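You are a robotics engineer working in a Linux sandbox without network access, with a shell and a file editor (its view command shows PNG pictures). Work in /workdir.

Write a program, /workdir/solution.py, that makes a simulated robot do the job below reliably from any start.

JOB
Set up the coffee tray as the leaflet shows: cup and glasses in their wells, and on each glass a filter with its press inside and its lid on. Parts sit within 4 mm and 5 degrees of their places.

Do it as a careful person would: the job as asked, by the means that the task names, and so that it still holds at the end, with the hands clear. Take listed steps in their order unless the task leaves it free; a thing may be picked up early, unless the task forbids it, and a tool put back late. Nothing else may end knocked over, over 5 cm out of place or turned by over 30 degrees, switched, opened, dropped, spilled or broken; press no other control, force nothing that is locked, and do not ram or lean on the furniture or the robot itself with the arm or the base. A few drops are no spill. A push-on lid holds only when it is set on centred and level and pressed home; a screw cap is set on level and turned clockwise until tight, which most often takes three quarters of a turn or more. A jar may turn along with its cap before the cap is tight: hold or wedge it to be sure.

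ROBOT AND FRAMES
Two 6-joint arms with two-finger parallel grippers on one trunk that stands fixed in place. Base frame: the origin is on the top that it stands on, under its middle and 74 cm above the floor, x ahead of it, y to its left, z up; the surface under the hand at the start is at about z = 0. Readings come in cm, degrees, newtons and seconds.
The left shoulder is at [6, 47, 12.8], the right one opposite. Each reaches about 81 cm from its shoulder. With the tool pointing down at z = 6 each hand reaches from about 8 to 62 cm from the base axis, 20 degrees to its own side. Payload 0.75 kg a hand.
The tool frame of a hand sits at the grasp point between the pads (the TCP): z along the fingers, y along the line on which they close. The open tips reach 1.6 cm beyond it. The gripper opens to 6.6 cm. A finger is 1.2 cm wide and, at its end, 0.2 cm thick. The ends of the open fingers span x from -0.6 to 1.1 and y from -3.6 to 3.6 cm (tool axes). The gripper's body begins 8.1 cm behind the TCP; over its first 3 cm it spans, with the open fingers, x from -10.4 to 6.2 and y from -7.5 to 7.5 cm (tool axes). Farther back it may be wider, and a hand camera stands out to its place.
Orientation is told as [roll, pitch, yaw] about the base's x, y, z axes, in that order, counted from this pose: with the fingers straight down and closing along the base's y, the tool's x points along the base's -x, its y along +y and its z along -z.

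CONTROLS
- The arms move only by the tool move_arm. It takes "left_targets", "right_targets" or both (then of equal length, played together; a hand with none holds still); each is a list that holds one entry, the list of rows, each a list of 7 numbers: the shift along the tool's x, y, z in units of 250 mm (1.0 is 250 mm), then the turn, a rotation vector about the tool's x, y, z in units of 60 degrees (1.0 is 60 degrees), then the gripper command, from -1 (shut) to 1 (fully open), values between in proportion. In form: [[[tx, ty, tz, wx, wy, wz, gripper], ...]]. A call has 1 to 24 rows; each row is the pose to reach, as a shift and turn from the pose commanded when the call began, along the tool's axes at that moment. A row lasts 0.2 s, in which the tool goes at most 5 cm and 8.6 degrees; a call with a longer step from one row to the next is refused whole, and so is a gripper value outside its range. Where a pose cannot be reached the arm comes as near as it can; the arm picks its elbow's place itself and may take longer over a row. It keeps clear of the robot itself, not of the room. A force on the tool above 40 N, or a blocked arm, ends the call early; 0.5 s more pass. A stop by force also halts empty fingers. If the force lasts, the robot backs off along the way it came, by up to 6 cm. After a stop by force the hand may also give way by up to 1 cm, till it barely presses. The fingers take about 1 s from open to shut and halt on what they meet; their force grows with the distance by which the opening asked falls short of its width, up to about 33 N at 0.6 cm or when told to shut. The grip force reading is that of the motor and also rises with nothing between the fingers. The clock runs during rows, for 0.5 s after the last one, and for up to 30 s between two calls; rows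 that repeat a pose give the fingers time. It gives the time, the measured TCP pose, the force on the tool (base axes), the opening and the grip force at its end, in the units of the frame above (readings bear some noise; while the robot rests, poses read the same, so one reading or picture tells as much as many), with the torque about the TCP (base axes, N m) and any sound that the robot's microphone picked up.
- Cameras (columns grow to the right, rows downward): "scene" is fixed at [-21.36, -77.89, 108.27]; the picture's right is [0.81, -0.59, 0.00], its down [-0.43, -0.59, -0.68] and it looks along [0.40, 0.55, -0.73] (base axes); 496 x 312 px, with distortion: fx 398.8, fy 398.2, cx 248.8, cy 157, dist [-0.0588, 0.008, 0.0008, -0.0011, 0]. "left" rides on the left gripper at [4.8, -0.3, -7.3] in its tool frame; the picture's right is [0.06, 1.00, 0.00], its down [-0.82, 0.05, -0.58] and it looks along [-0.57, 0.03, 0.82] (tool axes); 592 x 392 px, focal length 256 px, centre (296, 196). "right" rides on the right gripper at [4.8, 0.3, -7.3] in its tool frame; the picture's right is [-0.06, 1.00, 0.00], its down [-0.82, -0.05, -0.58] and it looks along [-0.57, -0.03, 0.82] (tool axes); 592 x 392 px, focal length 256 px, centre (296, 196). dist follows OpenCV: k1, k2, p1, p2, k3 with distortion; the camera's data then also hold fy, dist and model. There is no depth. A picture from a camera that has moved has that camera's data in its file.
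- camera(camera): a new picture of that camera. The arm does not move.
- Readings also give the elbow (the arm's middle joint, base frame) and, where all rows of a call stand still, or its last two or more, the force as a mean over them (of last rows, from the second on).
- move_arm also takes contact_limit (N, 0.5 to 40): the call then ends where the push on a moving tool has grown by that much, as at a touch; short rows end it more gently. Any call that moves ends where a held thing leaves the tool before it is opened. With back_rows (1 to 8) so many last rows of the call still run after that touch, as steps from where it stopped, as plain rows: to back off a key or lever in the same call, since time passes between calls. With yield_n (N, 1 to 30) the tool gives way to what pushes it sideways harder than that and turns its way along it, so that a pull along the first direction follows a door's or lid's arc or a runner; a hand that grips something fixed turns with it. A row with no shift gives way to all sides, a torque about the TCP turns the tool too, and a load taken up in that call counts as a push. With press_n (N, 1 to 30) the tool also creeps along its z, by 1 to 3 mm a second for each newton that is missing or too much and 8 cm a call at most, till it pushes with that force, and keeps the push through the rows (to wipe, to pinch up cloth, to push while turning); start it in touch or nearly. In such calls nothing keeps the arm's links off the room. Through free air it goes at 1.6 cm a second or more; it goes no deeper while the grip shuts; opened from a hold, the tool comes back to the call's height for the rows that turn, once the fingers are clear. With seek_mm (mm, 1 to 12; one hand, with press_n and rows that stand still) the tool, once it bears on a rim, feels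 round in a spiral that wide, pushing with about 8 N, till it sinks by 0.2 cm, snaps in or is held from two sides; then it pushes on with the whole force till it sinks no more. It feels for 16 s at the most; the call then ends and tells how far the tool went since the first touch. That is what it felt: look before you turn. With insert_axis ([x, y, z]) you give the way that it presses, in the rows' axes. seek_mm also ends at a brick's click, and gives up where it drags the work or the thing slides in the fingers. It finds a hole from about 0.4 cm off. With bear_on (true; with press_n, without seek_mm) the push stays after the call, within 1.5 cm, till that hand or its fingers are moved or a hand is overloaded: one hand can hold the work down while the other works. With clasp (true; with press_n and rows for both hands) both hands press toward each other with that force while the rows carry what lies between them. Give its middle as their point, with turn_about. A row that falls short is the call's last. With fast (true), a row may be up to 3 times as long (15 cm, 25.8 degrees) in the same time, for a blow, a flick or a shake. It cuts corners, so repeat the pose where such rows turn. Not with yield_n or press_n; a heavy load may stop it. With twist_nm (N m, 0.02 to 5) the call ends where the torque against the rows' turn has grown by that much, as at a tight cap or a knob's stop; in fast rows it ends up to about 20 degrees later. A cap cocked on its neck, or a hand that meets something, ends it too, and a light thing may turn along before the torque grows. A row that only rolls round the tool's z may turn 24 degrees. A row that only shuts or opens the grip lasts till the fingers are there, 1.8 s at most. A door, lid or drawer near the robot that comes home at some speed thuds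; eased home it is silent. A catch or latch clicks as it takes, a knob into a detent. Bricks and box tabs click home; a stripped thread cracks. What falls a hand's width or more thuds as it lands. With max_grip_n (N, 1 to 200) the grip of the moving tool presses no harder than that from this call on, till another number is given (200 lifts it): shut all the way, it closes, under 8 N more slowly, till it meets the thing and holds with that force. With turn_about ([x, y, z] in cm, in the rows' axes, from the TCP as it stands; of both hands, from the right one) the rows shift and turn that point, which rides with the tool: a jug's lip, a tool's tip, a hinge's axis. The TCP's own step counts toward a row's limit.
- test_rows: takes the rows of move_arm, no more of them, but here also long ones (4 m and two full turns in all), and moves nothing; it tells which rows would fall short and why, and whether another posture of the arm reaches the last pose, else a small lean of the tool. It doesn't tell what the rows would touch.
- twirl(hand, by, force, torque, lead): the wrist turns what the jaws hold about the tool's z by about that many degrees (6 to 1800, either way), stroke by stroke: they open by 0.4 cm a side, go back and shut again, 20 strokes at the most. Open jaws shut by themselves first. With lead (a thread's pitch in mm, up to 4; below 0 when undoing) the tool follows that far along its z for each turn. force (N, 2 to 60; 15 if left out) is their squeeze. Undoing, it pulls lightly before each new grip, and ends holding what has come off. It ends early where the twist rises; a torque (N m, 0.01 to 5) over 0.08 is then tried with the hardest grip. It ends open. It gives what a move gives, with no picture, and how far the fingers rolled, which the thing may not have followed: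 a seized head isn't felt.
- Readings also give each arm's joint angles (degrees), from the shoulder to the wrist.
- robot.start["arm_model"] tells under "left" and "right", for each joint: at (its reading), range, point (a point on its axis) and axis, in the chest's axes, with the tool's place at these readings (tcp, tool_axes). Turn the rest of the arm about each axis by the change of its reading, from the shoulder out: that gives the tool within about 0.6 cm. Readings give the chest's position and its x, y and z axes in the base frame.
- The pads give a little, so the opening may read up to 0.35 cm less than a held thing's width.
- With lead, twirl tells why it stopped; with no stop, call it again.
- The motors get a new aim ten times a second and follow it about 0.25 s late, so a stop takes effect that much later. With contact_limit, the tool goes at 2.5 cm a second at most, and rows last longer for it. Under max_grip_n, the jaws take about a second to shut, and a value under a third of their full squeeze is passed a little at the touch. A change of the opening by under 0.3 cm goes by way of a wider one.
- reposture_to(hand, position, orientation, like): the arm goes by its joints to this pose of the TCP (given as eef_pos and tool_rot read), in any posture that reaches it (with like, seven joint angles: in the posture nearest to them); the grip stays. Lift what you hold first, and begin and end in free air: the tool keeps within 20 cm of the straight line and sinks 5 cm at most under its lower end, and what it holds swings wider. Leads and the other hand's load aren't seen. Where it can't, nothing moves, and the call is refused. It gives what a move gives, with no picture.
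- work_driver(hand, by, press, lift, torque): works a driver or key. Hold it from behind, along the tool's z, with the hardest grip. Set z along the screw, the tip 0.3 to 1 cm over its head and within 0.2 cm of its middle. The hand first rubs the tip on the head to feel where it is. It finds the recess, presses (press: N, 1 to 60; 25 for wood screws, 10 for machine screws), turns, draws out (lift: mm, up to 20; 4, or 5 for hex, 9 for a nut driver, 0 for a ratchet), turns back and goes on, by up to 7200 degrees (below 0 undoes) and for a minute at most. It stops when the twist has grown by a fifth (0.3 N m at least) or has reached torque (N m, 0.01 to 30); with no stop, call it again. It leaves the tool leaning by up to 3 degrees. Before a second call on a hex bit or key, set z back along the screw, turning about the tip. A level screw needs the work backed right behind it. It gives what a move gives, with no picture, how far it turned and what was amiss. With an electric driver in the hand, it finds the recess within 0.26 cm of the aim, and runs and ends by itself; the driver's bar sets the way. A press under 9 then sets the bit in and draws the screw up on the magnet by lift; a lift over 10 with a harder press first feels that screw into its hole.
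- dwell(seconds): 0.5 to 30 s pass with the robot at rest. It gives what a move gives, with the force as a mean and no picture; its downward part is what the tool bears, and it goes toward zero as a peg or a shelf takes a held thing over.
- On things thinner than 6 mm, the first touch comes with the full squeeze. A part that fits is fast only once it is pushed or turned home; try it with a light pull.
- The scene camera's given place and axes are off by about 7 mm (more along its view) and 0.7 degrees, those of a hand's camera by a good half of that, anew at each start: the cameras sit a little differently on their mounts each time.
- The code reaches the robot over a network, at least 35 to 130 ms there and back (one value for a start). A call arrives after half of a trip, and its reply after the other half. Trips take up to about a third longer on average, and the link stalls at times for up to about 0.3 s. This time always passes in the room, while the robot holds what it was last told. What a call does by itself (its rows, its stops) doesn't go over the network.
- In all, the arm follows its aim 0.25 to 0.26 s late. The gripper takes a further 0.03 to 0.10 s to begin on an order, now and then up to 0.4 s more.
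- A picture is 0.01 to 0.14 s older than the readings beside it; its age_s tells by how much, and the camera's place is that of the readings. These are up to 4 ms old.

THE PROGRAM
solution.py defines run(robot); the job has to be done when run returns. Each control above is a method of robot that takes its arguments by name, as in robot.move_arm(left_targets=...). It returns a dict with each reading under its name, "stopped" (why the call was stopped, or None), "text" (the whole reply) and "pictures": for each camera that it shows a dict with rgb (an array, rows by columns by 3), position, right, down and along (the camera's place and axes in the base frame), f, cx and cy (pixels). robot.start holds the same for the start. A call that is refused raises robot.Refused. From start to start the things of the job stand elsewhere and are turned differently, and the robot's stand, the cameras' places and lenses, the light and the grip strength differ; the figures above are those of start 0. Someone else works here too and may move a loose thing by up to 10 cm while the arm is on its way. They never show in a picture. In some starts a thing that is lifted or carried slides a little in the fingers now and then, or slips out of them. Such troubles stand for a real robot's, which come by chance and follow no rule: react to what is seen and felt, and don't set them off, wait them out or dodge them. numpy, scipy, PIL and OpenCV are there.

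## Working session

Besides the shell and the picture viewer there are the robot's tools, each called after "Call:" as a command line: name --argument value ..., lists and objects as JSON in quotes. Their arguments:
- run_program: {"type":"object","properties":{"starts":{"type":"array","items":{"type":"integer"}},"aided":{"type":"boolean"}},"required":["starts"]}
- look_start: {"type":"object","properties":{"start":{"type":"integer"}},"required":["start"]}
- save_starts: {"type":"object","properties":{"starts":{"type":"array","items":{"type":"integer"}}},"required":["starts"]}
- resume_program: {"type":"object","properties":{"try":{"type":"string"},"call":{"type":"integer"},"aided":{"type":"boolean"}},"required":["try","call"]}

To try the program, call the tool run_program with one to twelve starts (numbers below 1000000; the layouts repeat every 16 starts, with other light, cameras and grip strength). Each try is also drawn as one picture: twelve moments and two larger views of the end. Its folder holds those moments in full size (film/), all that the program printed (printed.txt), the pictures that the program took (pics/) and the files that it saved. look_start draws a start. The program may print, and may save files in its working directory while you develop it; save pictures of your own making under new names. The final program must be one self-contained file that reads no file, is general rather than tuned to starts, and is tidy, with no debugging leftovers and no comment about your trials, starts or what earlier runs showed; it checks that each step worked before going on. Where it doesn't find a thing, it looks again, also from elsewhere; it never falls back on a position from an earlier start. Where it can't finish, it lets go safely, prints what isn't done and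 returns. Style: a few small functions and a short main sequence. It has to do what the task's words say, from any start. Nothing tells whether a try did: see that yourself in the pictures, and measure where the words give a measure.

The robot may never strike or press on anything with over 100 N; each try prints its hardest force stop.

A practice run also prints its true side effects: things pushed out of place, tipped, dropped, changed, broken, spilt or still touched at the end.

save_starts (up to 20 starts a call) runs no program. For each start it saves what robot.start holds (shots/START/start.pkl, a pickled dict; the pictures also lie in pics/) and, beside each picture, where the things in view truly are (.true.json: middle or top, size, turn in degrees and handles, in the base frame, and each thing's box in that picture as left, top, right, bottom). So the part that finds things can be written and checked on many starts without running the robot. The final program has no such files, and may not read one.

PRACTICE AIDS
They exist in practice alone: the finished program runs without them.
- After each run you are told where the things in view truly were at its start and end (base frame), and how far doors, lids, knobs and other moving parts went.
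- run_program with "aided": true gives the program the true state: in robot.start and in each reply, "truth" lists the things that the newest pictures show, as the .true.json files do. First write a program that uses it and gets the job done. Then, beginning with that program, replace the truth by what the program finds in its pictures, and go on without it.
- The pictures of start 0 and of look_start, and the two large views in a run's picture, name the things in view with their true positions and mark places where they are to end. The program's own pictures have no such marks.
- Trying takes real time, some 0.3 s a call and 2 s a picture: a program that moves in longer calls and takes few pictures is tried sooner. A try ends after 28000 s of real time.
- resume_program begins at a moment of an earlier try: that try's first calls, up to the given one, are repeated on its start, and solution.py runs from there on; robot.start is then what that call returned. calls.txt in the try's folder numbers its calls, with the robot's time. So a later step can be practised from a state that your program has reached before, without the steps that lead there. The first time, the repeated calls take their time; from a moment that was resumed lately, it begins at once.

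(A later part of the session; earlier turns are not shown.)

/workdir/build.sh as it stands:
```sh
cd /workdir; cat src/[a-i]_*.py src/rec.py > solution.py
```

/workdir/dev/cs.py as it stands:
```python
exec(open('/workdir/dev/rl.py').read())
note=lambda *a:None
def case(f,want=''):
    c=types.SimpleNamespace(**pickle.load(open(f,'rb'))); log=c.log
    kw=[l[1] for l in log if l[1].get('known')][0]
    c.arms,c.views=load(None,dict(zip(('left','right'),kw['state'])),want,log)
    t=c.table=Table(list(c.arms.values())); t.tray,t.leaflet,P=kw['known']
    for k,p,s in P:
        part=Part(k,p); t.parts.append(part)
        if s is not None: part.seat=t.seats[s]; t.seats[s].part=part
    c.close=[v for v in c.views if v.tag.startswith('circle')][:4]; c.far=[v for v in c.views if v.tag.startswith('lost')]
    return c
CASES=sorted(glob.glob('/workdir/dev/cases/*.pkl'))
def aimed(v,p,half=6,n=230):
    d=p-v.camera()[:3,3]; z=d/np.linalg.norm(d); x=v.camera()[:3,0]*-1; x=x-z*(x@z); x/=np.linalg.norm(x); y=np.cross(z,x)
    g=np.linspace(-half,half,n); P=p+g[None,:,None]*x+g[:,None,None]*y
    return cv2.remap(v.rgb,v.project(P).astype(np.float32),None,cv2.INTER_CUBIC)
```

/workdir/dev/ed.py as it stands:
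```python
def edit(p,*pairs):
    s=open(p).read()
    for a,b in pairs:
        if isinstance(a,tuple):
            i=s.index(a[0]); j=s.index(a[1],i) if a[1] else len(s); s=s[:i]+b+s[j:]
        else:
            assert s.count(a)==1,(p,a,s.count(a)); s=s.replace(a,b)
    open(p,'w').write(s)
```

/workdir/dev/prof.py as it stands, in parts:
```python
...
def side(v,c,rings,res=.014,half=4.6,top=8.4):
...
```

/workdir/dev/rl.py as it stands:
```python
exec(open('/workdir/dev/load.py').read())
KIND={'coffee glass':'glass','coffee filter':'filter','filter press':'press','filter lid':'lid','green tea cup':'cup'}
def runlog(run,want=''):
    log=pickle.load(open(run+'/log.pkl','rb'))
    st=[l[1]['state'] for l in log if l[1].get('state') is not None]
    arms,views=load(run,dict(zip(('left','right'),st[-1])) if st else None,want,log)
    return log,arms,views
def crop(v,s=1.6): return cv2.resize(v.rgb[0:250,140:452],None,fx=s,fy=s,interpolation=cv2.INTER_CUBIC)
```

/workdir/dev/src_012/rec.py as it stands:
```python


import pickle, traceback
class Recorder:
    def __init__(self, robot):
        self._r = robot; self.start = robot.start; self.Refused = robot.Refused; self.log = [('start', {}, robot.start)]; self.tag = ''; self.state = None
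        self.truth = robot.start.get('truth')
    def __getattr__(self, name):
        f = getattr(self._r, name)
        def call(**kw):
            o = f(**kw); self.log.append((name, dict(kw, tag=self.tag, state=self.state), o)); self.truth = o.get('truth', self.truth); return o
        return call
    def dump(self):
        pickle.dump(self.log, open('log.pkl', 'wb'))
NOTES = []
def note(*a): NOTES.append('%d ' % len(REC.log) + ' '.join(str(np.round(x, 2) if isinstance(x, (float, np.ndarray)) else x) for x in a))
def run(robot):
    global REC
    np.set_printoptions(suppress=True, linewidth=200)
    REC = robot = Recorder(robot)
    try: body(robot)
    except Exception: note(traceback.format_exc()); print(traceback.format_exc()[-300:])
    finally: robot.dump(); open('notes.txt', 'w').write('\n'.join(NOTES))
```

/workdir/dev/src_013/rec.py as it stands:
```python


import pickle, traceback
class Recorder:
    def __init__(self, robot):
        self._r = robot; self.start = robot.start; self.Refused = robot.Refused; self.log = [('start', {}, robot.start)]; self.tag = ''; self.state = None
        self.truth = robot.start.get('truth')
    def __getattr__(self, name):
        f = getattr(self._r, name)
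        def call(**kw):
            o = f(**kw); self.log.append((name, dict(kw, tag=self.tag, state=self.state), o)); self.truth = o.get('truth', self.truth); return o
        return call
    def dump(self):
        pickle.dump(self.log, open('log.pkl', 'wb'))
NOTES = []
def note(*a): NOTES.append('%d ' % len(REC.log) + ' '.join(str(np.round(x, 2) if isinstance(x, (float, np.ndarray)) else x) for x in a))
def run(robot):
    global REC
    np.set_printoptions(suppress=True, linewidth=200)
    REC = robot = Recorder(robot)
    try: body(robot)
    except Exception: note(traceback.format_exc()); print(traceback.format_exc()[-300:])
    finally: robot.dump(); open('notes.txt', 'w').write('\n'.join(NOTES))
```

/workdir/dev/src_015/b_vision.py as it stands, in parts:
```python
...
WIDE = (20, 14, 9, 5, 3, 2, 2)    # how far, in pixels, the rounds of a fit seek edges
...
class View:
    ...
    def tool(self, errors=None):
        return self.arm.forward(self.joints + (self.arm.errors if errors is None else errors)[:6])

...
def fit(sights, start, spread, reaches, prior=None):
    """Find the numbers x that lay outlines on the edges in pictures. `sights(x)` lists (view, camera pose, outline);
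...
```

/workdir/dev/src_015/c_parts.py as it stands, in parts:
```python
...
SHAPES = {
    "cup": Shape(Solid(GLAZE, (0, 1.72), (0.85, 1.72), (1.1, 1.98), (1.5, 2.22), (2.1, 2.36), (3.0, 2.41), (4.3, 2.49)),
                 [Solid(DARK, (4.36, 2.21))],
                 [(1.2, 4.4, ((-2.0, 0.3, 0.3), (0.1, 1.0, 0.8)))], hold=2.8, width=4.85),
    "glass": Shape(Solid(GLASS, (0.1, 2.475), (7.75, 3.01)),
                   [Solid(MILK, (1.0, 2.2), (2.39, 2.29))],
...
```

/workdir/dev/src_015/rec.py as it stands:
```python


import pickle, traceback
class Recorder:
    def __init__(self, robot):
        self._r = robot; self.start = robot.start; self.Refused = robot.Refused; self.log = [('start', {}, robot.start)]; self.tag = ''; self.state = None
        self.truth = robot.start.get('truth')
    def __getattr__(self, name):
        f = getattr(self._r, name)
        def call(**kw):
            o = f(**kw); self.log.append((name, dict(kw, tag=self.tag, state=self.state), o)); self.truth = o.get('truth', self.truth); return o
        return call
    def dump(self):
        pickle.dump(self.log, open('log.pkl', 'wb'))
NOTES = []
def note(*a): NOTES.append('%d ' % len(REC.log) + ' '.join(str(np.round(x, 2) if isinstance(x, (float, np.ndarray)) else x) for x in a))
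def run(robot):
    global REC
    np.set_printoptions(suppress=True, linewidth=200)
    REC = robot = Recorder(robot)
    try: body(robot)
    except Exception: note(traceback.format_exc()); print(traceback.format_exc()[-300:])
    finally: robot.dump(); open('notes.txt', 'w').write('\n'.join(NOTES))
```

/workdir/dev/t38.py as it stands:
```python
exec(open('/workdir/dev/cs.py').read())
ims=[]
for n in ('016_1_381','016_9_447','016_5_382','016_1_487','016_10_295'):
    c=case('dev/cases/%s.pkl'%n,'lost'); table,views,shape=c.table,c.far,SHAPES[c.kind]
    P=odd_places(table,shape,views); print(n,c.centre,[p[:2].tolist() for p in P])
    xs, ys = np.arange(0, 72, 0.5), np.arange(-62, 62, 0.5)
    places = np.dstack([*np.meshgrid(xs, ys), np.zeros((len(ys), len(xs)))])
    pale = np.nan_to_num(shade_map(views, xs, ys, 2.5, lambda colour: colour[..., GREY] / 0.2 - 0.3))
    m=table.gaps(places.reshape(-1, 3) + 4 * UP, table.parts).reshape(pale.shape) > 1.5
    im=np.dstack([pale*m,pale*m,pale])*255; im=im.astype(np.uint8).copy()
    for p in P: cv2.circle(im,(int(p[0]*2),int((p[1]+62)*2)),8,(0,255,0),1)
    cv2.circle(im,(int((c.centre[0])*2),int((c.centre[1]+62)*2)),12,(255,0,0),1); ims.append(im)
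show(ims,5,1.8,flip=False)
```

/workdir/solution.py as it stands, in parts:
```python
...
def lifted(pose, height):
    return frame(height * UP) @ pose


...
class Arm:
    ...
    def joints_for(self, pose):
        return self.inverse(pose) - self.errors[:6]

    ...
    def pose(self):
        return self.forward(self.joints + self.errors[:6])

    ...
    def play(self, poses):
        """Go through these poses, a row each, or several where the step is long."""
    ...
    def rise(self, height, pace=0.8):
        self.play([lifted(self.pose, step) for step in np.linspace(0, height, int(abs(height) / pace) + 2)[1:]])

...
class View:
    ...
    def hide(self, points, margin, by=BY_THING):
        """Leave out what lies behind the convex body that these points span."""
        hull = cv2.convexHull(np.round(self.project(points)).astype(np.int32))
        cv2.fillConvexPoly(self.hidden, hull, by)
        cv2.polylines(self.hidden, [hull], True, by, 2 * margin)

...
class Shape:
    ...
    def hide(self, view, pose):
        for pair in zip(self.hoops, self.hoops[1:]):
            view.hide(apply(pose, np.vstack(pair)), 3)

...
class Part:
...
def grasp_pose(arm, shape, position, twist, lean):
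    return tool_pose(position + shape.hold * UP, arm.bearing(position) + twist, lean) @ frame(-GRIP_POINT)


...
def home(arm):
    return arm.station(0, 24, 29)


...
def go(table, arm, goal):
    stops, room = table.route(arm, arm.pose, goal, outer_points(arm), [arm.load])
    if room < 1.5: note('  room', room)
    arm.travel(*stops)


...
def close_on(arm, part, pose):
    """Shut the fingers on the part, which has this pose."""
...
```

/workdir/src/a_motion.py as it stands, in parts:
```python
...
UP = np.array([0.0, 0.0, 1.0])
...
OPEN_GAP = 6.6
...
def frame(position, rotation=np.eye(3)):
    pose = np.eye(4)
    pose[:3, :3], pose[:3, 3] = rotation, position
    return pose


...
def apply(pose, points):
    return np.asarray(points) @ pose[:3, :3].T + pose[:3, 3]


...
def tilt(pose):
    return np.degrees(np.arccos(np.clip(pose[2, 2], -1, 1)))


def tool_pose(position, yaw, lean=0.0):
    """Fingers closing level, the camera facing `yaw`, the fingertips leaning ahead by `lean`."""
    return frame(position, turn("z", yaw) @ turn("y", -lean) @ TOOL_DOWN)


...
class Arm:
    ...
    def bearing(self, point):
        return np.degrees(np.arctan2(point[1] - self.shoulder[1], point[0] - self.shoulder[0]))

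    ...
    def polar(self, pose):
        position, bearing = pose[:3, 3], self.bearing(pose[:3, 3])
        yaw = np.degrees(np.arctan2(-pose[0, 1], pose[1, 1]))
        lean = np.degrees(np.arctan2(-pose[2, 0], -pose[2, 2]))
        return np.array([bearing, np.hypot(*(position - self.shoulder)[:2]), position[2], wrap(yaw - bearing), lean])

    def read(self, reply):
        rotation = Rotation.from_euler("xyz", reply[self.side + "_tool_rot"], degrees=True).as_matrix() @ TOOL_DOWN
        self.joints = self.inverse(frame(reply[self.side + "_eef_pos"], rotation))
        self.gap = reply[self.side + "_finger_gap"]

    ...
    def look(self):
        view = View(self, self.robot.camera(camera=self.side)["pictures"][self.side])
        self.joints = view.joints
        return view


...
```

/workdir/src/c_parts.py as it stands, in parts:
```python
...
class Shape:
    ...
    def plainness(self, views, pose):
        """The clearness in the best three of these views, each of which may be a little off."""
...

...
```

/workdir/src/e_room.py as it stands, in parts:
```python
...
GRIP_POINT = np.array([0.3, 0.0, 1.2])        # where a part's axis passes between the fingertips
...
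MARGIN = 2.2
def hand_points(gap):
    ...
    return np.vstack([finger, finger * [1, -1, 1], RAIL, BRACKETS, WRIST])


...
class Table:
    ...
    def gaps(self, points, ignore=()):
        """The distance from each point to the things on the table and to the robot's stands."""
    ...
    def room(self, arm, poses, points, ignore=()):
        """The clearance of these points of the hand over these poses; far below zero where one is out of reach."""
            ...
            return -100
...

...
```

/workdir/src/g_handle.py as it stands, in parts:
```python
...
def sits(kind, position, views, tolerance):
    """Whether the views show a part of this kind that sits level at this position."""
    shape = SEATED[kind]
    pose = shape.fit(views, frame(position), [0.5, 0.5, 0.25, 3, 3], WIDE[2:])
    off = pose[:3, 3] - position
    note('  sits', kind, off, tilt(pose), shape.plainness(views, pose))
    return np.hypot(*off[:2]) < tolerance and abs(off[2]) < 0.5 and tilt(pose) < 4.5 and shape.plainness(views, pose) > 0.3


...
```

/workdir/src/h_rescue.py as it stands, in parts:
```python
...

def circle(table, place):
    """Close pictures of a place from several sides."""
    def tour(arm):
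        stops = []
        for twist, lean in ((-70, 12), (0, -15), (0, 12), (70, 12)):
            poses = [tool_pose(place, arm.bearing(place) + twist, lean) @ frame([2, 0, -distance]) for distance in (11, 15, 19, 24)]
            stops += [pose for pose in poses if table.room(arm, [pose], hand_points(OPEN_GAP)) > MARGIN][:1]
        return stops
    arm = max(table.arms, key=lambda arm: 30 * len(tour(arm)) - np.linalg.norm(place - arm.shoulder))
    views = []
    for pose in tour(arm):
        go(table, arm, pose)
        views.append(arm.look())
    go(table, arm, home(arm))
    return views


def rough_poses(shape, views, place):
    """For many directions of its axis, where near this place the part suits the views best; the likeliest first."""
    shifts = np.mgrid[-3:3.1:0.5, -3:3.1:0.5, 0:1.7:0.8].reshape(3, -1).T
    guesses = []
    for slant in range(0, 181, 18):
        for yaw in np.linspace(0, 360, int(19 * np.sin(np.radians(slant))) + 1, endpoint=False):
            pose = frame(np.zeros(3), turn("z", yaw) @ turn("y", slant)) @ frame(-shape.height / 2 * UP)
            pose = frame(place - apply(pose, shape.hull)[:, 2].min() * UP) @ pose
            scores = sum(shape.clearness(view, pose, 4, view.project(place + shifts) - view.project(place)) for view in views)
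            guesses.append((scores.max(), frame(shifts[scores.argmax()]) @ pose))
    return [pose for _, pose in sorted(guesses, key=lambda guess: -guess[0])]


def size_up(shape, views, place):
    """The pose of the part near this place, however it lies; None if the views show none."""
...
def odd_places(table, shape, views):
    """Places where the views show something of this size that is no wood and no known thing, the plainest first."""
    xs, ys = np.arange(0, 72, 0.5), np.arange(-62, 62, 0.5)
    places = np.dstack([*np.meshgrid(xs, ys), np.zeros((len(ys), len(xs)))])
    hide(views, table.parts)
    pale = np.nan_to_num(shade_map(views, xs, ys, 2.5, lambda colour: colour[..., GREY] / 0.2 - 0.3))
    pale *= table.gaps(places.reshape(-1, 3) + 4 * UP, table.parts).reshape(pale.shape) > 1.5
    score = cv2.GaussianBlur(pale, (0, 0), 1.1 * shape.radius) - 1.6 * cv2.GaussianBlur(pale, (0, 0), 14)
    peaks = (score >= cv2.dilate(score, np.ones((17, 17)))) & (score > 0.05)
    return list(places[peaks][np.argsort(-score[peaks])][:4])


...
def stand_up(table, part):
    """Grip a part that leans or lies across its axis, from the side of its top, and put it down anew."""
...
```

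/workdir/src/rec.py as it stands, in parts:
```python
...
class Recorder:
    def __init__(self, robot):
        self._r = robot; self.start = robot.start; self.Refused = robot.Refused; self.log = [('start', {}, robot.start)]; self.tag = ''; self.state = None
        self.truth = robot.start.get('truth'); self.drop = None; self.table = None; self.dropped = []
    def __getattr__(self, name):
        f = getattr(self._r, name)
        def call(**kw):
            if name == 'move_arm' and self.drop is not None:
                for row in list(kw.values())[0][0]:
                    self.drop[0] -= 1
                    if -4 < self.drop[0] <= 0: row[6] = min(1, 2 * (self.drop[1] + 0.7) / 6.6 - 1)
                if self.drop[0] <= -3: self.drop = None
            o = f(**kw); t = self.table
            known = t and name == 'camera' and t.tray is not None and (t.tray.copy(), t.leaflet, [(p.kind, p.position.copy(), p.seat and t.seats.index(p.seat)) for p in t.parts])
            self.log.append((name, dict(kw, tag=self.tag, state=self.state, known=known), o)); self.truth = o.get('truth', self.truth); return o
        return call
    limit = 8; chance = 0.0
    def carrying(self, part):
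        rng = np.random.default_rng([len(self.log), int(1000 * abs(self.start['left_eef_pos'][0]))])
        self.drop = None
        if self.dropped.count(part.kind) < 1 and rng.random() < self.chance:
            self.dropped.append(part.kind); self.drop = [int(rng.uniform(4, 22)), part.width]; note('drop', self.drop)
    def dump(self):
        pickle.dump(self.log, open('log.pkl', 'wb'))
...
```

View /workdir/v.png

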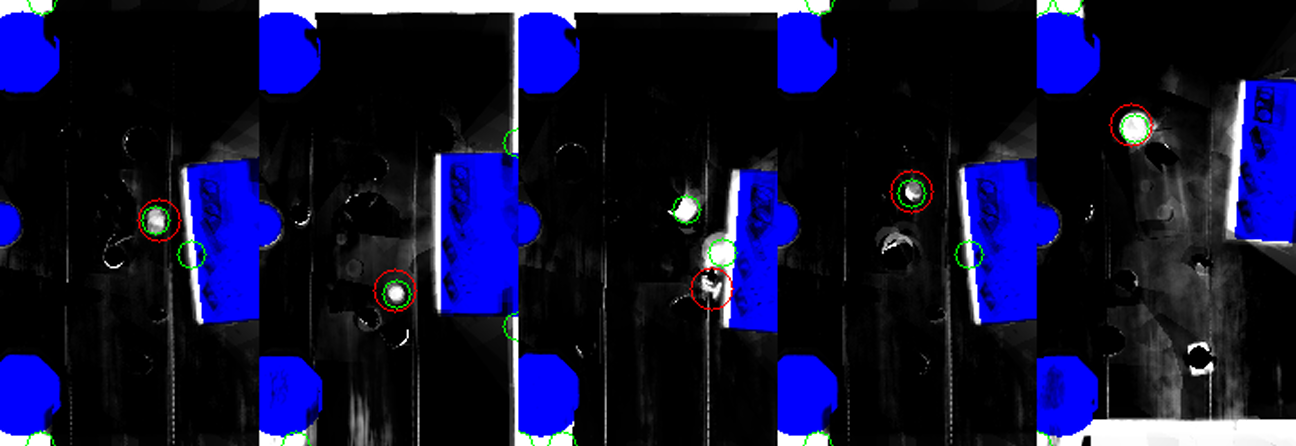

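```bash
cd /workdir; python3 - <<'E'
exec(open('dev/ed.py').read())
edit('src/h_rescue.py',("+ 4 * UP, table.parts).reshape(pale.shape) > 1.5","+ 5.5 * UP, table.parts).reshape(pale.shape) > 3.8"),
("    peaks = (score >=","    score /= 1 + np.sum((places[..., :2] - table.tray[:2]) ** 2, axis=2) / 40 ** 2\n    peaks = (score >="),("(score > 0.05)","(score > 0.04)"))
edit('src/g_handle.py',('''    return np.hypot(*off[:2]) < tolerance and abs(off[2]) < 0.5 and tilt(pose) < 4.5 and shape.plainness(views, pose) > 0.3
''','''    shows = shape.plainness(views, pose) > (0.22 if kind == "press" else 0.38)
    return shows and np.hypot(*off[:2]) < tolerance and abs(off[2]) < 0.5 and tilt(pose) < 4.5
'''))
E
cat > dev/t39.py <<'E'
# the check after letting go, on logged good placements
exec(open('/workdir/dev/rl.py').read())
import re
LOG=[]; note=lambda *a:LOG.append(a)
R={}
for run in sorted(glob.glob('runs/015_*'))[int(sys.argv[1])::2]:
    log,arms,views=runlog(run); prev=None
    for v in views:
        if v.tag.startswith('down'): prev=v
        if v.tag.startswith('after') and prev is not None:
            k=v.tag.split()[1]; sh=SHAPES[k]; arm=prev.arm; lean=8*round(arm.polar(prev.tool())[4]/8)
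            P=prev.tool()@np.linalg.inv(tool_pose(sh.hold*UP,0,lean)@frame(-GRIP_POINT))
            if k!='press': P=sh.fit([prev],P,[.5,.1,.5,1,5],WIDE)
            ok=sits(k,P[:3,3],[v],.4); a=LOG[-1]; R.setdefault(k,[]).append([ok,np.hypot(*a[2][:2]),a[2][2],a[3],a[4]]); prev=None
    del log,views
for k,r in R.items():
    r=np.array(r); print(k,len(r),'ok',r[:,0].sum(),'xy max %.2f z %.2f..%.2f tilt max %.1f'%(r[:,1].max(),r[:,2].min(),r[:,2].max(),r[:,3].max()),'plain',np.sort(r[:,4])[:4])
E
(python3 dev/t39.py 0 > /tmp/a.txt 2>&1 & python3 dev/t39.py 1 > /tmp/b.txt 2>&1; wait); cat /tmp/a.txt /tmp/b.txt; python3 dev/t38.py
```

```text
cup 5 ok 5.0 xy max 0.08 z 0.02..0.11 tilt max 0.9 plain [ 0.81  0.83  0.84  0.93]
glass 10 ok 10.0 xy max 0.05 z -0.05..0.09 tilt max 0.5 plain [ 0.75  0.79  0.83  0.85]
filter 10 ok 10.0 xy max 0.11 z -0.22..0.01 tilt max 1.1 plain [ 0.76  0.86  0.9   0.93]
press 13 ok 13.0 xy max 0.22 z -0.08..0.06 tilt max 0.3 plain [ 0.44  0.48  0.52  0.7 ]
lid 9 ok 9.0 xy max 0.14 z -0.10..-0.01 tilt max 1.6 plain [ 0.43  0.58  0.61  0.64]
cup 5 ok 5.0 xy max 0.08 z 0.03..0.06 tilt max 0.8 plain [ 0.83  0.88  0.92  0.96]
glass 10 ok 10.0 xy max 0.21 z -0.02..0.10 tilt max 0.6 plain [ 0.53  0.82  0.86  0.87]
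filter 10 ok 10.0 xy max 0.11 z -0.20..0.05 tilt max 1.3 plain [ 0.84  0.87  0.91  0.94]
press 11 ok 11.0 xy max 0.30 z -0.02..0.14 tilt max 0.3 plain [ 0.63  0.72  0.82  0.86]
lid 10 ok 10.0 xy max 0.19 z -0.17..0.06 tilt max 1.1 plain [ 0.55  0.59  0.6   0.67]
016_1_381 [44.3 -0.7  1.9] [[43.5, -1.0], [12.0, -62.0], [12.0, 61.5], [0.0, -62.0]]
016_9_447 [ 37.8  18.6   1.9] [[37.5, 19.0], [71.5, -24.5], [71.5, 30.5], [0.0, 61.5]]
016_5_382 [ 53.8  18.1   1.4] [[46.5, -4.0], [54.5, 8.5], [53.5, 18.0], [13.0, 61.5]]
016_1_487 [37.2 -9.   3. ] [[37.0, -8.5], [32.0, 4.5], [12.0, -62.0], [12.0, 61.5]]
016_10_295 [ 26.4 -27.5   3.6] [[27.5, -26.5], [53.5, -26.5], [0.0, -62.0], [10.0, -62.0]]
```

```bash
cd /workdir; sed -i 's/limit = 8; chance = 0.0/limit = 16; chance = 1.0/; s/rng.uniform(4, 22)/rng.uniform(3, 20)/' src/rec.py; sh build.sh; python3 -m pyflakes solution.py 2>/dev/null | head; python3 - <<'E'
# dry run of the planners on recorded cases
exec(open('/workdir/dev/cs.py').read())
note=lambda *a:print('   ',*[np.round(x,2) if isinstance(x,(float,np.ndarray)) else x for x in a])
for n in ('016_10_159','016_10_295','016_1_153','016_1_487','016_5_382','016_6_155','016_6_423','016_7_154','016_7_222','016_7_427'):
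    c=case('dev/cases/%s.pkl'%n,'circle'); t=c.table; print(n,c.kind,c.tilt)
    hide(c.close,t.parts); pose=size_up(SHAPES[c.kind],c.close,c.centre*[1,1,0])
    if pose is None: continue
    part=Part(c.kind,pose[:3,3],pose[:3,:3]); t.parts.append(part)
    for a in t.arms:
        a.robot.tag=''; a.play=lambda poses,a=a:setattr(a,'joints',a.joints_for(poses[-1])); a.joints=a.joints_for(home(a))
    def pick(table,arm,part,twist,lean):
        go(table,arm,lifted(grasp_pose(arm,part,part.position,twist,lean),part.headroom+3))
        arm.play([grasp_pose(arm,part,part.position,twist,lean)]); arm.gap=part.width; close_on(arm,part); arm.rise(4.5)
    pin_load=lambda arm:None
    t0=time.time()
    try: stand_up(t,part)
    except Setback as e: print('   ',e)
    print('    %.1fs'%(time.time()-t0))
E
```

```text
016_10_159 glass 86
      size [ 44.8  37.2   0. ] 0.96 [ 44.32  33.45   2.41] 86.37
    stand up glass 86.37 left -81.21 42 2.18
    put down glass -44.37 -42.0 (np.float64(2.419658829821597), array([ 44.,  32.,   0.]), 45)
    0.1s
016_10_295 filter 23
      size [ 26.4 -27.5   0. ] 0.76 [ 27.13 -26.27   1.02] 23.5
    stand up filter 23.5 right 39.58 14 0.22
    put down filter -9.5 -9.5 (np.float64(2.8113826015292434), array([ 32., -36.,   0.]), 0)
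    0.1s
016_1_153 glass 11
      size [ 31.5   9.    0. ] 0.74 [ 31.48   9.78   1.86] 11.87
    stand up glass 11.87 left -32.32 -7 0.1
    put down glass 4.48 4.48 (np.float64(2.5085024699748497), array([ 32.,  24.,   0.]), 0)
    0.1s
016_1_487 press 116
      size [37.2 -9.   0. ] 0.3 [ 37.68 -10.42   3.67] 116.84
016_5_382 press 116
      size [ 53.8  18.1   0. ] 0.65 [ 55.24  18.56   2.14] 113.13
    stand up press 113.13 left -126.8 -7 32.67
    put down press 106.13 -9.87 (np.float64(1.6223161660742722), array([ 44.,  36.,   0.]), 90)
    0.2s
016_6_155 glass 86
      size [ 19.6   4.8   0. ] 0.98 [ 23.32   5.6    2.59] 87.08
    stand up glass 87.08 right -64.17 28 22.69
    put down glass -59.08 26.92 (np.float64(2.2468162428359486), array([ 16.,   4.,   0.]), 90)
    0.1s
016_6_423 press 128
      size [ 37.2  13.5   0. ] 0.86 [ 37.74  15.05   3.57] 129.52
    stand up press 129.52 left -76.11 -42 29.55
    put down press 87.52 -28.48 (np.float64(1.5851256556128197), array([ 32.,  28.,   0.]), 90)
    0.2s
016_7_154 glass 86
      size [ 42.7  22.9   0. ] 0.99 [ 39.07  20.86   2.48] 85.35
    stand up glass 85.35 left 74.31 -14 23.62
    put down glass 71.35 -14.65 (np.float64(2.3566102715240276), array([ 36.,  28.,   0.]), 90)
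    0.1s
016_7_222 cup 13
      size [ 29.3   2.7   0. ] 0.88 [ 28.69   3.49   1.25] 12.48
    stand up cup 12.48 left 5.97 -7 0.05
    put down cup 5.06 5.06 (np.float64(2.569829403493665), array([ 16.,   0.,   0.]), 0)
    0.1s
016_7_427 lid 22
      size [ 40.8   3.6   0. ] 0.78 [ 39.66   3.79   1.2 ] 20.44
    stand up lid 20.44 left 61.97 -7 0.99
    put down lid 13.44 13.44 (np.float64(2.371481021109667), array([ 44.,  16.,   0.]), 0)
    0.1s
```

```bash
cd /workdir; python3 - <<'E'
exec(open('dev/ed.py').read())
edit('src/h_rescue.py',(("def circle(","def rough_poses"),'''def circle(table, place):
    """Close pictures of a place from those sides from which nothing hides it."""
    own = [part for part in table.parts if np.hypot(*(part.position - place)[:2]) < 2]

    def will_do(arm, pose):
        ray = np.linspace(place, apply(pose, arm.mount[:3, 3]), 20)[2:]
        return table.room(arm, [pose], hand_points(OPEN_GAP)) > MARGIN and table.gaps(ray, own).min() > 0.8

    def tour(arm):
        stops = []
        for twist, lean in ((-125, 10), (-65, 12), (0, -15), (0, 12), (65, 12), (125, 10)):
            poses = [tool_pose(place, arm.bearing(place) + twist, lean) @ frame([2, 0, -distance]) for distance in (11, 15, 19, 24)]
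            stops += [pose for pose in poses if will_do(arm, pose)][:1]
        return stops if len(stops) < 6 else stops[1:-1]
    arm = max(table.arms, key=lambda arm: 30 * min(len(tour(arm)), 4) - np.linalg.norm(place - arm.shoulder))
    views = []
    for pose in tour(arm):
        go(table, arm, pose)
        views.append(arm.look())
    go(table, arm, home(arm))
    return views


'''))
E
sh build.sh; python3 - <<'E'
exec(open('/workdir/dev/cs.py').read())
note=lambda *a:print('   ',*[np.round(x,2) if isinstance(x,(float,np.ndarray)) else x for x in a])
for f in CASES[::3]+['dev/cases/016_1_487.pkl']:
    c=case(f,'circle'); t=c.table
    for a in t.arms:
        a.play=lambda poses,a=a:setattr(a,'joints',a.joints_for(poses[-1])); a.joints=a.joints_for(home(a)); a.look=lambda a=a:(a.side[0],int(round(a.polar(a.pose)[3])))
    print(c.name,c.kind,c.centre,circle(t,c.centre))
E
```

```text
016_0_200 cup [ 28.    0.3   3.8] [('l', -69), ('l', 0), ('l', 69)]
016_10_224 cup [12.5 -4.1  2.2] [('r', 0), ('r', 0), ('r', 70), ('r', 129)]
016_1_215 cup [ 19.1 -24.5   2.2] [('r', -74), ('r', 0), ('r', 0), ('r', 74)]
016_1_487 press [37.2 -9.   3. ] [('r', 70), ('r', 129)]
016_2_230 filter [29.6 -4.4 10.8] [('r', -70), ('r', 0), ('r', 70)]
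016_5_282 filter [ 14.4 -17.4   2.9] [('r', -73), ('r', 0), ('r', 0), ('r', 73)]
016_6_295 press [35.9 -5.4 12.4] [('r', -69), ('r', 0), ('r', 69)]
016_6_488 lid [35.8 -5.4 14.7] [('r', -69), ('r', 0), ('r', 69)]
016_7_286 filter [ 30.5 -23.    2.9] [('r', -72), ('r', 0), ('r', 0), ('r', 72)]
016_7_555 lid [ 19.4 -41.7   1.7] [('r', -82), ('r', 0), ('r', 0), ('r', 82)]
016_9_319 press [26.5 -5.1 12.4] [('r', -129), ('r', -70), ('r', 0), ('r', 70), ('r', 129)]
016_9_508 lid [ 30.3  27.4   1.7] [('l', -74), ('l', 0), ('l', 0), ('l', 72)]
016_1_487 press [37.2 -9.   3. ] [('r', 70), ('r', 129)]
```

Call:
run_program --starts '[0,1,3,4,6,7,11,12]' --aided true

```text
start 0: the program ran to its end; ended at 1371 s after 894 calls; force stops 0; side effects: none; picture: runs/017_start0/film.png
truly, at the start (base frame, cm): coffee tray middle [30.0, 1.4, 0.8], turned -24.0 degrees; coffee glass middle [31.1, 38.3, 3.9], turned -107.0 degrees; coffee filter middle [37.2, 22.1, 2.9], turned 112.0 degrees; filter press middle [56.0, 41.7, 1.9], turned 121.0 degrees; filter lid middle [41.7, 38.9, 1.7], turned 71.0 degrees; coffee glass middle [48.7, -17.8, 3.9], turned 98.0 degrees; coffee filter middle [38.2, -19.4, 2.9], turned -72.0 degrees; filter press middle [48.5, -28.9, 1.9], turned 80.0 degrees; filter lid middle [39.3, -40.6, 1.7], turned 73.0 degrees; green tea cup middle [22.7, -16.9, 2.2], turned 147.0 degrees; leaflet middle [66.7, 7.2, 13.3], turned -83.0 degrees
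truly, at the end (base frame, cm): coffee tray middle [30.0, 1.4, 0.8], turned -24.0 degrees; coffee glass middle [22.7, 5.8, 4.7], turned -154.0 degrees; coffee filter middle [22.6, 5.8, 10.8], turned 83.0 degrees; filter lid middle [22.6, 5.8, 14.7], turned 16.0 degrees; coffee glass middle [38.3, -1.2, 4.7], turned 129.0 degrees; coffee filter middle [38.3, -1.2, 10.8], turned 20.0 degrees; filter lid middle [38.3, -1.3, 14.7], turned 115.0 degrees; green tea cup middle [28.9, -1.3, 3.0], turned 153.0 degrees

start 1: the program ran to its end; ended at 2692 s after 1610 calls; force stops 0; side effects: none; picture: runs/017_start1/film.png
truly, at the start (base frame, cm): coffee tray middle [30.9, -0.6, 0.8], turned -86.0 degrees; coffee glass middle [36.0, 23.1, 3.9], turned 163.0 degrees; coffee filter middle [14.4, 16.3, 2.9], turned -168.0 degrees; filter press middle [44.7, 25.1, 1.9], turned -176.0 degrees; filter lid middle [39.3, 39.1, 1.7], turned 112.0 degrees; coffee glass middle [46.7, -35.6, 3.9], turned 155.0 degrees; coffee filter middle [42.0, -24.2, 2.9], turned -92.0 degrees; filter press middle [45.6, 0.8, 1.9], turned 83.0 degrees; filter lid middle [22.2, -35.6, 1.7], turned -84.0 degrees; green tea cup middle [19.0, -23.7, 2.2], turned -166.0 degrees; leaflet middle [63.4, 5.2, 13.3], turned -95.0 degrees
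truly, at the end (base frame, cm): coffee tray middle [30.9, -0.6, 0.8], turned -86.0 degrees; coffee glass middle [31.3, 8.0, 4.7], turned 144.0 degrees; coffee filter middle [31.4, 8.0, 10.8], turned -154.0 degrees; filter press middle [32.3, -8.8, 12.4], turned 130.0 degrees; filter lid middle [39.3, 39.1, 1.7], turned 112.0 degrees; coffee glass middle [32.4, -9.1, 4.7], turned -129.0 degrees; coffee filter middle [32.4, -9.0, 10.8], turned -69.0 degrees; filter press middle [31.3, 8.1, 12.4], turned 139.0 degrees; filter lid middle [45.9, -21.5, 1.7], turned 50.0 degrees; green tea cup middle [28.1, -0.8, 3.0], turned -75.0 degrees

start 3: the program ran to its end; ended at 2124 s after 1350 calls; force stops 0; side effects: none; picture: runs/017_start3/film.png
truly, at the start (base frame, cm): coffee tray middle [27.5, 7.3, 0.8], turned 9.0 degrees; coffee glass middle [37.3, 25.9, 3.9], turned -86.0 degrees; coffee filter middle [24.9, 24.7, 2.9], turned -124.0 degrees; filter press middle [52.5, 32.6, 1.9], turned 80.0 degrees; filter lid middle [11.7, 27.3, 1.7], turned -23.0 degrees; coffee glass middle [51.2, -29.2, 3.9], turned -146.0 degrees; coffee filter middle [26.7, -20.0, 2.9], turned 125.0 degrees; filter press middle [25.0, -32.4, 1.9], turned -91.0 degrees; filter lid middle [35.4, -32.6, 1.7], turned -6.0 degrees; green tea cup middle [4.8, -13.1, 2.2], turned -180.0 degrees; leaflet middle [59.7, 2.7, 13.3], turned -81.0 degrees
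truly, at the end (base frame, cm): coffee tray middle [27.5, 7.3, 0.8], turned 9.0 degrees; coffee glass middle [35.8, 9.5, 4.7], turned -112.0 degrees; coffee filter middle [35.8, 9.5, 10.8], turned -131.0 degrees; filter press middle [35.7, 9.6, 12.4], turned 172.0 degrees; filter lid middle [26.9, 11.8, 3.3], turned -32.0 degrees; coffee glass middle [19.1, 6.9, 4.7], turned -97.0 degrees; coffee filter middle [19.1, 6.8, 10.8], turned 149.0 degrees; filter press middle [19.1, 6.7, 12.4], turned -52.0 degrees; filter lid middle [35.4, -32.6, 1.7], turned -6.0 degrees; green tea cup middle [27.9, 4.4, 3.0], turned -143.0 degrees

start 4: the program ran to its end; ended at 868 s after 562 calls; force stops 0; side effects: none; picture: runs/017_start4/film.png
truly, at the start (base frame, cm): coffee tray middle [42.3, -4.8, 0.8], turned -86.0 degrees; coffee glass middle [37.0, 16.9, 3.9], turned -101.0 degrees; coffee filter middle [49.9, 37.8, 2.9], turned -128.0 degrees; filter press middle [45.4, 22.6, 1.9], turned 71.0 degrees; filter lid middle [29.6, 33.1, 1.7], turned 23.0 degrees; coffee glass middle [56.6, -31.4, 3.9], turned 15.0 degrees; coffee filter middle [37.6, -34.9, 2.9], turned 45.0 degrees; filter press middle [24.2, -18.1, 1.9], turned 157.0 degrees; filter lid middle [14.1, -34.5, 1.7], turned -92.0 degrees; green tea cup middle [28.2, 5.7, 2.2], turned 84.0 degrees; leaflet middle [67.5, 4.5, 13.3], turned -90.0 degrees
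truly, at the end (base frame, cm): coffee tray middle [42.3, -4.8, 0.8], turned -86.0 degrees; coffee glass middle [42.8, 3.7, 4.7], turned -106.0 degrees; coffee filter middle [42.9, 3.7, 10.8], turned -166.0 degrees; filter press middle [45.4, 22.6, 1.9], turned 71.0 degrees; filter lid middle [29.6, 33.1, 1.7], turned 23.0 degrees; coffee glass middle [43.9, -13.1, 4.7], turned 44.0 degrees; coffee filter middle [43.9, -13.2, 10.8], turned 13.0 degrees; filter press middle [39.0, -9.9, 3.5], turned 147.0 degrees; green tea cup middle [39.5, -4.8, 3.0], turned 36.0 degrees
^^^^^^^^^^^^^^
  File "solution.py", line 249, in sample
    values = cv2.remap(self.layers, pixels, None, cv2.INTER_LINEAR, borderMode=cv2.BORDER_REPLICATE)
cv2.error: OpenCV(4.12.0) /io/opencv/modules/imgproc/src/imgwarp.cpp:1703: error: (-215:Assertion failed) !_map1.empty() in function 'remap'

start 6: the program ran to its end; ended at 2081 s after 1284 calls; force stops 0; side effects: none; picture: runs/017_start6/film.png
truly, at the start (base frame, cm): coffee tray middle [34.9, 3.0, 0.8], turned -91.0 degrees; coffee glass middle [13.1, 11.3, 3.9], turned -171.0 degrees; coffee filter middle [44.7, 26.0, 2.9], turned -94.0 degrees; filter press middle [11.6, 21.5, 1.9], turned -129.0 degrees; filter lid middle [27.0, 39.3, 1.7], turned -26.0 degrees; coffee glass middle [41.5, -38.6, 3.9], turned -123.0 degrees; coffee filter middle [34.5, -21.7, 2.9], turned -28.0 degrees; filter press middle [47.2, 1.9, 1.9], turned -2.0 degrees; filter lid middle [21.7, -30.7, 1.7], turned -97.0 degrees; green tea cup middle [20.5, -17.8, 2.2], turned 92.0 degrees; leaflet middle [61.7, -2.5, 13.3], turned -91.0 degrees
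truly, at the end (base frame, cm): coffee tray middle [34.9, 3.0, 0.8], turned -91.0 degrees; coffee glass middle [36.1, 11.5, 4.7], turned -141.0 degrees; coffee filter middle [36.1, 11.4, 10.8], turned -115.0 degrees; filter press middle [33.2, 3.8, 7.1], turned -106.0 degrees; filter lid middle [27.0, 39.3, 1.7], turned -26.0 degrees; coffee glass middle [35.7, -5.4, 4.7], turned -82.0 degrees; coffee filter middle [35.7, -5.2, 10.8], turned -15.0 degrees; filter press middle [47.3, 2.0, 1.9], turned -3.0 degrees; filter lid middle [21.7, -30.7, 1.7], turned -97.0 degrees; green tea cup middle [32.2, 3.1, 3.0], turned 92.0 degrees

start 7: the program ran to its end; ended at 2076 s after 1337 calls; force stops 0; side effects: none; picture: runs/017_start7/film.png
truly, at the start (base frame, cm): coffee tray middle [31.9, 3.2, 0.8], turned -86.0 degrees; coffee glass middle [34.5, 24.8, 3.9], turned 64.0 degrees; coffee filter middle [51.8, 30.6, 2.9], turned -96.0 degrees; filter press middle [31.0, 36.9, 1.9], turned -5.0 degrees; filter lid middle [23.7, 24.4, 1.7], turned 95.0 degrees; coffee glass middle [43.7, -35.3, 3.9], turned -172.0 degrees; coffee filter middle [25.6, -25.0, 2.9], turned -167.0 degrees; filter press middle [46.9, -1.2, 1.9], turned 115.0 degrees; filter lid middle [19.5, -42.3, 1.7], turned -31.0 degrees; green tea cup middle [16.9, -4.7, 2.2], turned 108.0 degrees; leaflet middle [63.1, -3.2, 13.3], turned -85.0 degrees
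truly, at the end (base frame, cm): coffee tray middle [31.9, 3.2, 0.8], turned -86.0 degrees; coffee glass middle [32.3, 11.7, 4.7], turned 49.0 degrees; coffee filter middle [32.3, 11.6, 10.8], turned -130.0 degrees; filter press middle [31.0, 36.9, 1.9], turned -5.0 degrees; filter lid middle [23.7, 24.4, 1.7], turned 95.0 degrees; coffee glass middle [33.6, -5.2, 4.7], turned -122.0 degrees; coffee filter middle [33.5, -5.2, 10.8], turned -60.0 degrees; filter press middle [26.3, -12.6, 1.4], turned -71.0 degrees; filter lid middle [19.5, -42.3, 1.7], turned -31.0 degrees; green tea cup middle [29.1, 3.0, 3.0], turned 125.0 degrees

start 11: the program ran to its end; ended at 3051 s after 1672 calls; force stops 0; side effects: none; picture: runs/017_start11/film.png
truly, at the start (base frame, cm): coffee tray middle [32.0, -4.7, 0.8], turned -110.0 degrees; coffee glass middle [50.7, 25.2, 3.9], turned -29.0 degrees; coffee filter middle [36.8, 21.1, 2.9], turned -142.0 degrees; filter press middle [32.9, 35.3, 1.9], turned -71.0 degrees; filter lid middle [13.3, 30.9, 1.7], turned 160.0 degrees; coffee glass middle [43.5, -41.9, 3.9], turned -85.0 degrees; coffee filter middle [24.1, -27.6, 2.9], turned -97.0 degrees; filter press middle [5.0, -25.7, 1.9], turned -89.0 degrees; filter lid middle [5.1, -10.4, 1.7], turned 161.0 degrees; green tea cup middle [34.3, -32.4, 2.2], turned 177.0 degrees; leaflet middle [59.4, -8.3, 13.3], turned -92.0 degrees
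truly, at the end (base frame, cm): coffee tray middle [32.0, -4.7, 0.8], turned -110.0 degrees; coffee glass middle [35.7, 3.0, 4.7], turned -59.0 degrees; coffee filter middle [36.8, 21.1, 2.9], turned -142.0 degrees; filter press middle [32.9, 35.3, 1.9], turned -71.0 degrees; filter lid middle [13.3, 30.9, 1.7], turned 160.0 degrees; coffee glass middle [30.1, -13.1, 4.7], turned -26.0 degrees; coffee filter middle [34.6, -17.2, 4.2], turned -117.0 degrees; filter lid middle [5.1, -10.4, 1.7], turned 161.0 degrees; green tea cup middle [29.4, -3.7, 3.0], turned -137.0 degrees

start 12: the program ran to its end; ended at 3406 s after 1907 calls; force stops 0; side effects: none; picture: runs/017_start12/film.png
truly, at the start (base frame, cm): coffee tray middle [23.5, -1.0, 0.8], turned 54.0 degrees; coffee glass middle [44.3, 0.3, 3.9], turned 71.0 degrees; coffee filter middle [20.1, 26.3, 2.9], turned -113.0 degrees; filter press middle [38.0, 19.5, 1.9], turned 153.0 degrees; filter lid middle [38.2, 33.2, 1.7], turned 131.0 degrees; coffee glass middle [39.7, -32.4, 3.9], turned -180.0 degrees; coffee filter middle [31.6, -23.0, 2.9], turned -90.0 degrees; filter press middle [22.7, -33.5, 1.9], turned 172.0 degrees; filter lid middle [43.9, -15.3, 1.7], turned -117.0 degrees; green tea cup middle [17.1, -23.4, 2.2], turned -150.0 degrees; leaflet middle [63.0, 4.5, 13.3], turned -95.0 degrees
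truly, at the end (base frame, cm): coffee tray middle [23.5, -1.0, 0.8], turned 54.0 degrees; coffee glass middle [27.7, 6.5, 4.7], turned 124.0 degrees; coffee filter middle [34.6, 31.2, 3.4], turned -108.0 degrees; filter press middle [38.0, 19.5, 1.9], turned 153.0 degrees; filter lid middle [38.3, 33.3, 1.7], turned 131.0 degrees; coffee glass middle [17.7, -7.3, 4.7], turned -130.0 degrees; coffee filter middle [31.6, -23.0, 2.9], turned -90.0 degrees; filter press middle [22.7, -33.5, 1.9], turned 172.0 degrees; filter lid middle [43.9, -15.3, 1.7], turned -117.0 degrees; green tea cup middle [25.7, -2.6, 3.0], turned -147.0 degrees
```

```bash
cd /workdir; cat > dev/story.py <<'E'
import sys,re
r=sys.argv[1]; a=int(sys.argv[2]) if len(sys.argv)>2 else 0; b=int(sys.argv[3]) if len(sys.argv)>3 else 9999
out=[]
for l in open('/workdir/runs/%s/notes.txt'%r):
    w=l.split()
    if len(w)<2 or not w[0].isdigit() or not a<=int(w[0])<=b: continue
    if w[1] in('drop','SETBACK','stand','put','DONE','Traceback') : out.append(re.sub(r'np\.float64\((-?\d+\.\d)\d*\)',r'\1',' '.join(w)).replace('SETBACK the','!').replace('slipped out of the fingers','out').replace('array','')[:75])
    if w[1]=='size': m=re.match(r'.*?\] +([\d.]+) \[.*\] +([\d.]+)',l); out.append('size(%s,t%d)'%(m[1],float(m[2])))
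print(r,'; '.join(out))
E
for s in 1 3 4 6; do python3 dev/story.py 017_start$s | cut -c1-1500; echo; done; grep -A25 Traceback runs/017_start4/notes.txt | grep "line [0-9]*, in"
```

```text
017_start1 73 drop [3, 4.85]; 75 ! cup out; size(0.05,t5); size(0.83,t72); 140 stand up cup 72.59 right -78.62 42 1.53; 150 put down cup -31.21 -31.21 (2.3, ([ 16., -24., 0.]), 0); 195 drop [8, 5.65]; 197 ! glass out; size(0.79,t0); size(0.1,t51); size(0.19,t148); size(0.93,t0); 355 drop [15, 5.15]; 360 ! filter out; size(0.94,t0); 464 drop [11, 1.15]; 466 ! press out; size(0.87,t0); size(0.38,t164); size(0.36,t162); size(0.95,t177); 551 ! press has fallen where it cannot be gripped; size(0.87,t0); size(0.36,t164); size(0.34,t163); size(0.79,t0); 704 drop [16, 1.45]; 709 ! lid out; size(0.96,t2); size(0.23,t142); size(0.29,t141); size(0.6,t133); 784 stand up lid 133.7 right -26.59 42 9.63; 793 ! lid is not where it was; size(0.96,t2); size(0.2,t141); size(0.28,t141); size(0.73,t133); 870 stand up lid 133.36 right -56.19 42 8.01; 877 ! lid is not where it was; size(0.96,t2); size(0.29,t143); size(0.29,t140); size(0.68,t133); 951 stand up lid 133.48 right 0.39 28 27.17; 960 ! lid is not where it was; size(0.96,t2); size(0.21,t139); size(0.28,t141); size(0.67,t133); 1036 stand up lid 133.5 right 0.81 21 28.03; 1046 put down lid -112.5 22.5 (1.9, ([ 44., -24., 0.]), 90); size(0.09,t109); size(0.16,t166); size(0.13,t91); size(0.37,t122); 1097 SETBACK a lid was not found; size(0.96,t2); size(0.31,t142); size(0.22,t128); size(0.77,t132); 1170 stand up lid 132.76 right -82.87 -42 6.11; 1177 ! lid is not where it was; size(0.96,t2); size(0.2,t33); size(0.28,t141); size(0.75,t132); 125

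017_start3 76 drop [7, 4.85]; 80 ! cup out; size(0.83,t1); 170 drop [10, 5.65]; 175 ! glass out; size(0.16,t37); size(0.74,t0); size(0.06,t175); size(0.12,t145); size(0.36,t114); size(0.16,t140); size(0.21,t115); size(0.19,t119); size(0.49,t4); 305 SETBACK a glass was not found; size(0.94,t0); size(0.78,t0); 431 drop [15, 5.15]; 436 ! filter out; size(0.97,t0); size(0.92,t0); 567 drop [16, 1.15]; 572 ! press out; size(0.87,t0); size(0.65,t136); 633 ! press has fallen where it cannot be gripped; size(0.88,t0); size(0.63,t134); 691 ! press has fallen where it cannot be gripped; size(0.88,t0); size(0.72,t139); 749 ! press has fallen where it cannot be gripped; size(0.88,t0); size(0.65,t137); 807 ! press has fallen where it cannot be gripped; size(0.87,t0); size(0.7,t137); 865 ! press has fallen where it cannot be gripped; size(0.88,t0); size(0.61,t134); 923 ! press has fallen where it cannot be gripped; size(0.87,t0); size(0.74,t136); 981 ! press has fallen where it cannot be gripped; size(0.88,t0); size(0.67,t137); 1039 ! press has fallen where it cannot be gripped; size(0.88,t0); size(0.7,t133); 1097 ! press has fallen where it cannot be gripped; size(0.87,t0); size(0.37,t166); size(0.42,t178); size(0.63,t34); 1176 stand up press 34.53 left -127.39 14 5.92; 1187 put down press -21.52 -21.52 (1.6, ([36., 28., 0.]), 0); 1265 drop [16, 1.45]; 1268 ! lid out; size(0.97,t0); size(0.27,t143); size(0.32,t143); size(0.7,t135); 1351 ! lid has fallen where it cannot be gripped

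017_start4 76 drop [16, 4.85]; 83 ! cup out; 144 drop [16, 5.65]; 149 ! glass out; size(0.79,t0); size(0.8,t0); 275 drop [11, 5.15]; 279 ! filter out; size(0.97,t1); size(0.86,t11); 338 stand up filter 11.95 right 57.98 7 0.26; 348 put down filter -3.4 -3.4 (1.5, ([ 48., -32., 0.]), 0); 426 drop [15, 1.15]; 431 ! press out; size(0.87,t1); size(0.51,t117); 487 ! press has fallen where it cannot be gripped; size(0.88,t0); size(0.3,t128); size(0.34,t124); size(0.32,t119); size(0.42,t66); 563 Traceback (most recent call last):

017_start6 73 drop [17, 4.85]; 78 ! cup out; 137 ! glass is not where it was; size(0.94,t0); size(0.88,t0); 208 drop [10, 5.65]; 212 ! glass out; size(0.94,t0); size(0.86,t0); 343 drop [16, 5.15]; 348 ! filter out; size(0.97,t0); 443 drop [12, 1.15]; 447 ! press out; size(0.88,t0); size(0.24,t19); size(0.29,t151); size(0.62,t128); 522 ! press has fallen where it cannot be gripped; size(0.87,t0); size(0.26,t19); size(0.31,t161); size(0.59,t157); 593 ! press has fallen where it cannot be gripped; size(0.89,t0); size(0.2,t135); size(0.37,t163); size(0.64,t128); 664 ! press has fallen where it cannot be gripped; size(0.89,t0); size(0.26,t18); size(0.36,t162); size(0.49,t124); size(0.13,t87); size(0.16,t95); size(0.33,t145); size(0.42,t0); 769 SETBACK a press was not found; size(0.88,t0); size(0.24,t19); size(0.37,t163); size(0.55,t125); 840 ! press has fallen where it cannot be gripped; size(0.88,t0); size(0.2,t93); size(0.35,t163); size(0.51,t125); 911 ! press has fallen where it cannot be gripped; size(0.88,t0); size(0.27,t19); size(0.3,t164); size(0.48,t142); size(0.13,t156); size(0.16,t96); size(0.35,t162); size(0.42,t0); 1016 SETBACK a press was not found; size(0.89,t0); size(0.27,t160); size(0.31,t161); size(0.55,t125); 1087 ! press has fallen where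 it cannot be gripped; size(0.61,t5); 1130 stand up press 5.33 left -126.45 -14 1.87; 1139 ! fingers did not close on the press; size(0.89,t0); size(0.25,t19); size(0.36,t162); size(0.68,t130); 1214 ! press has fallen where it ca

  File "solution.py", line 1390, in run
  File "solution.py", line 1347, in body
  File "solution.py", line 1295, in recover
  File "solution.py", line 1269, in examine
  File "solution.py", line 935, in sits
  File "solution.py", line 417, in plainness
  File "solution.py", line 417, in <genexpr>
  File "solution.py", line 406, in clearness
  File "solution.py", line 407, in <genexpr>
```

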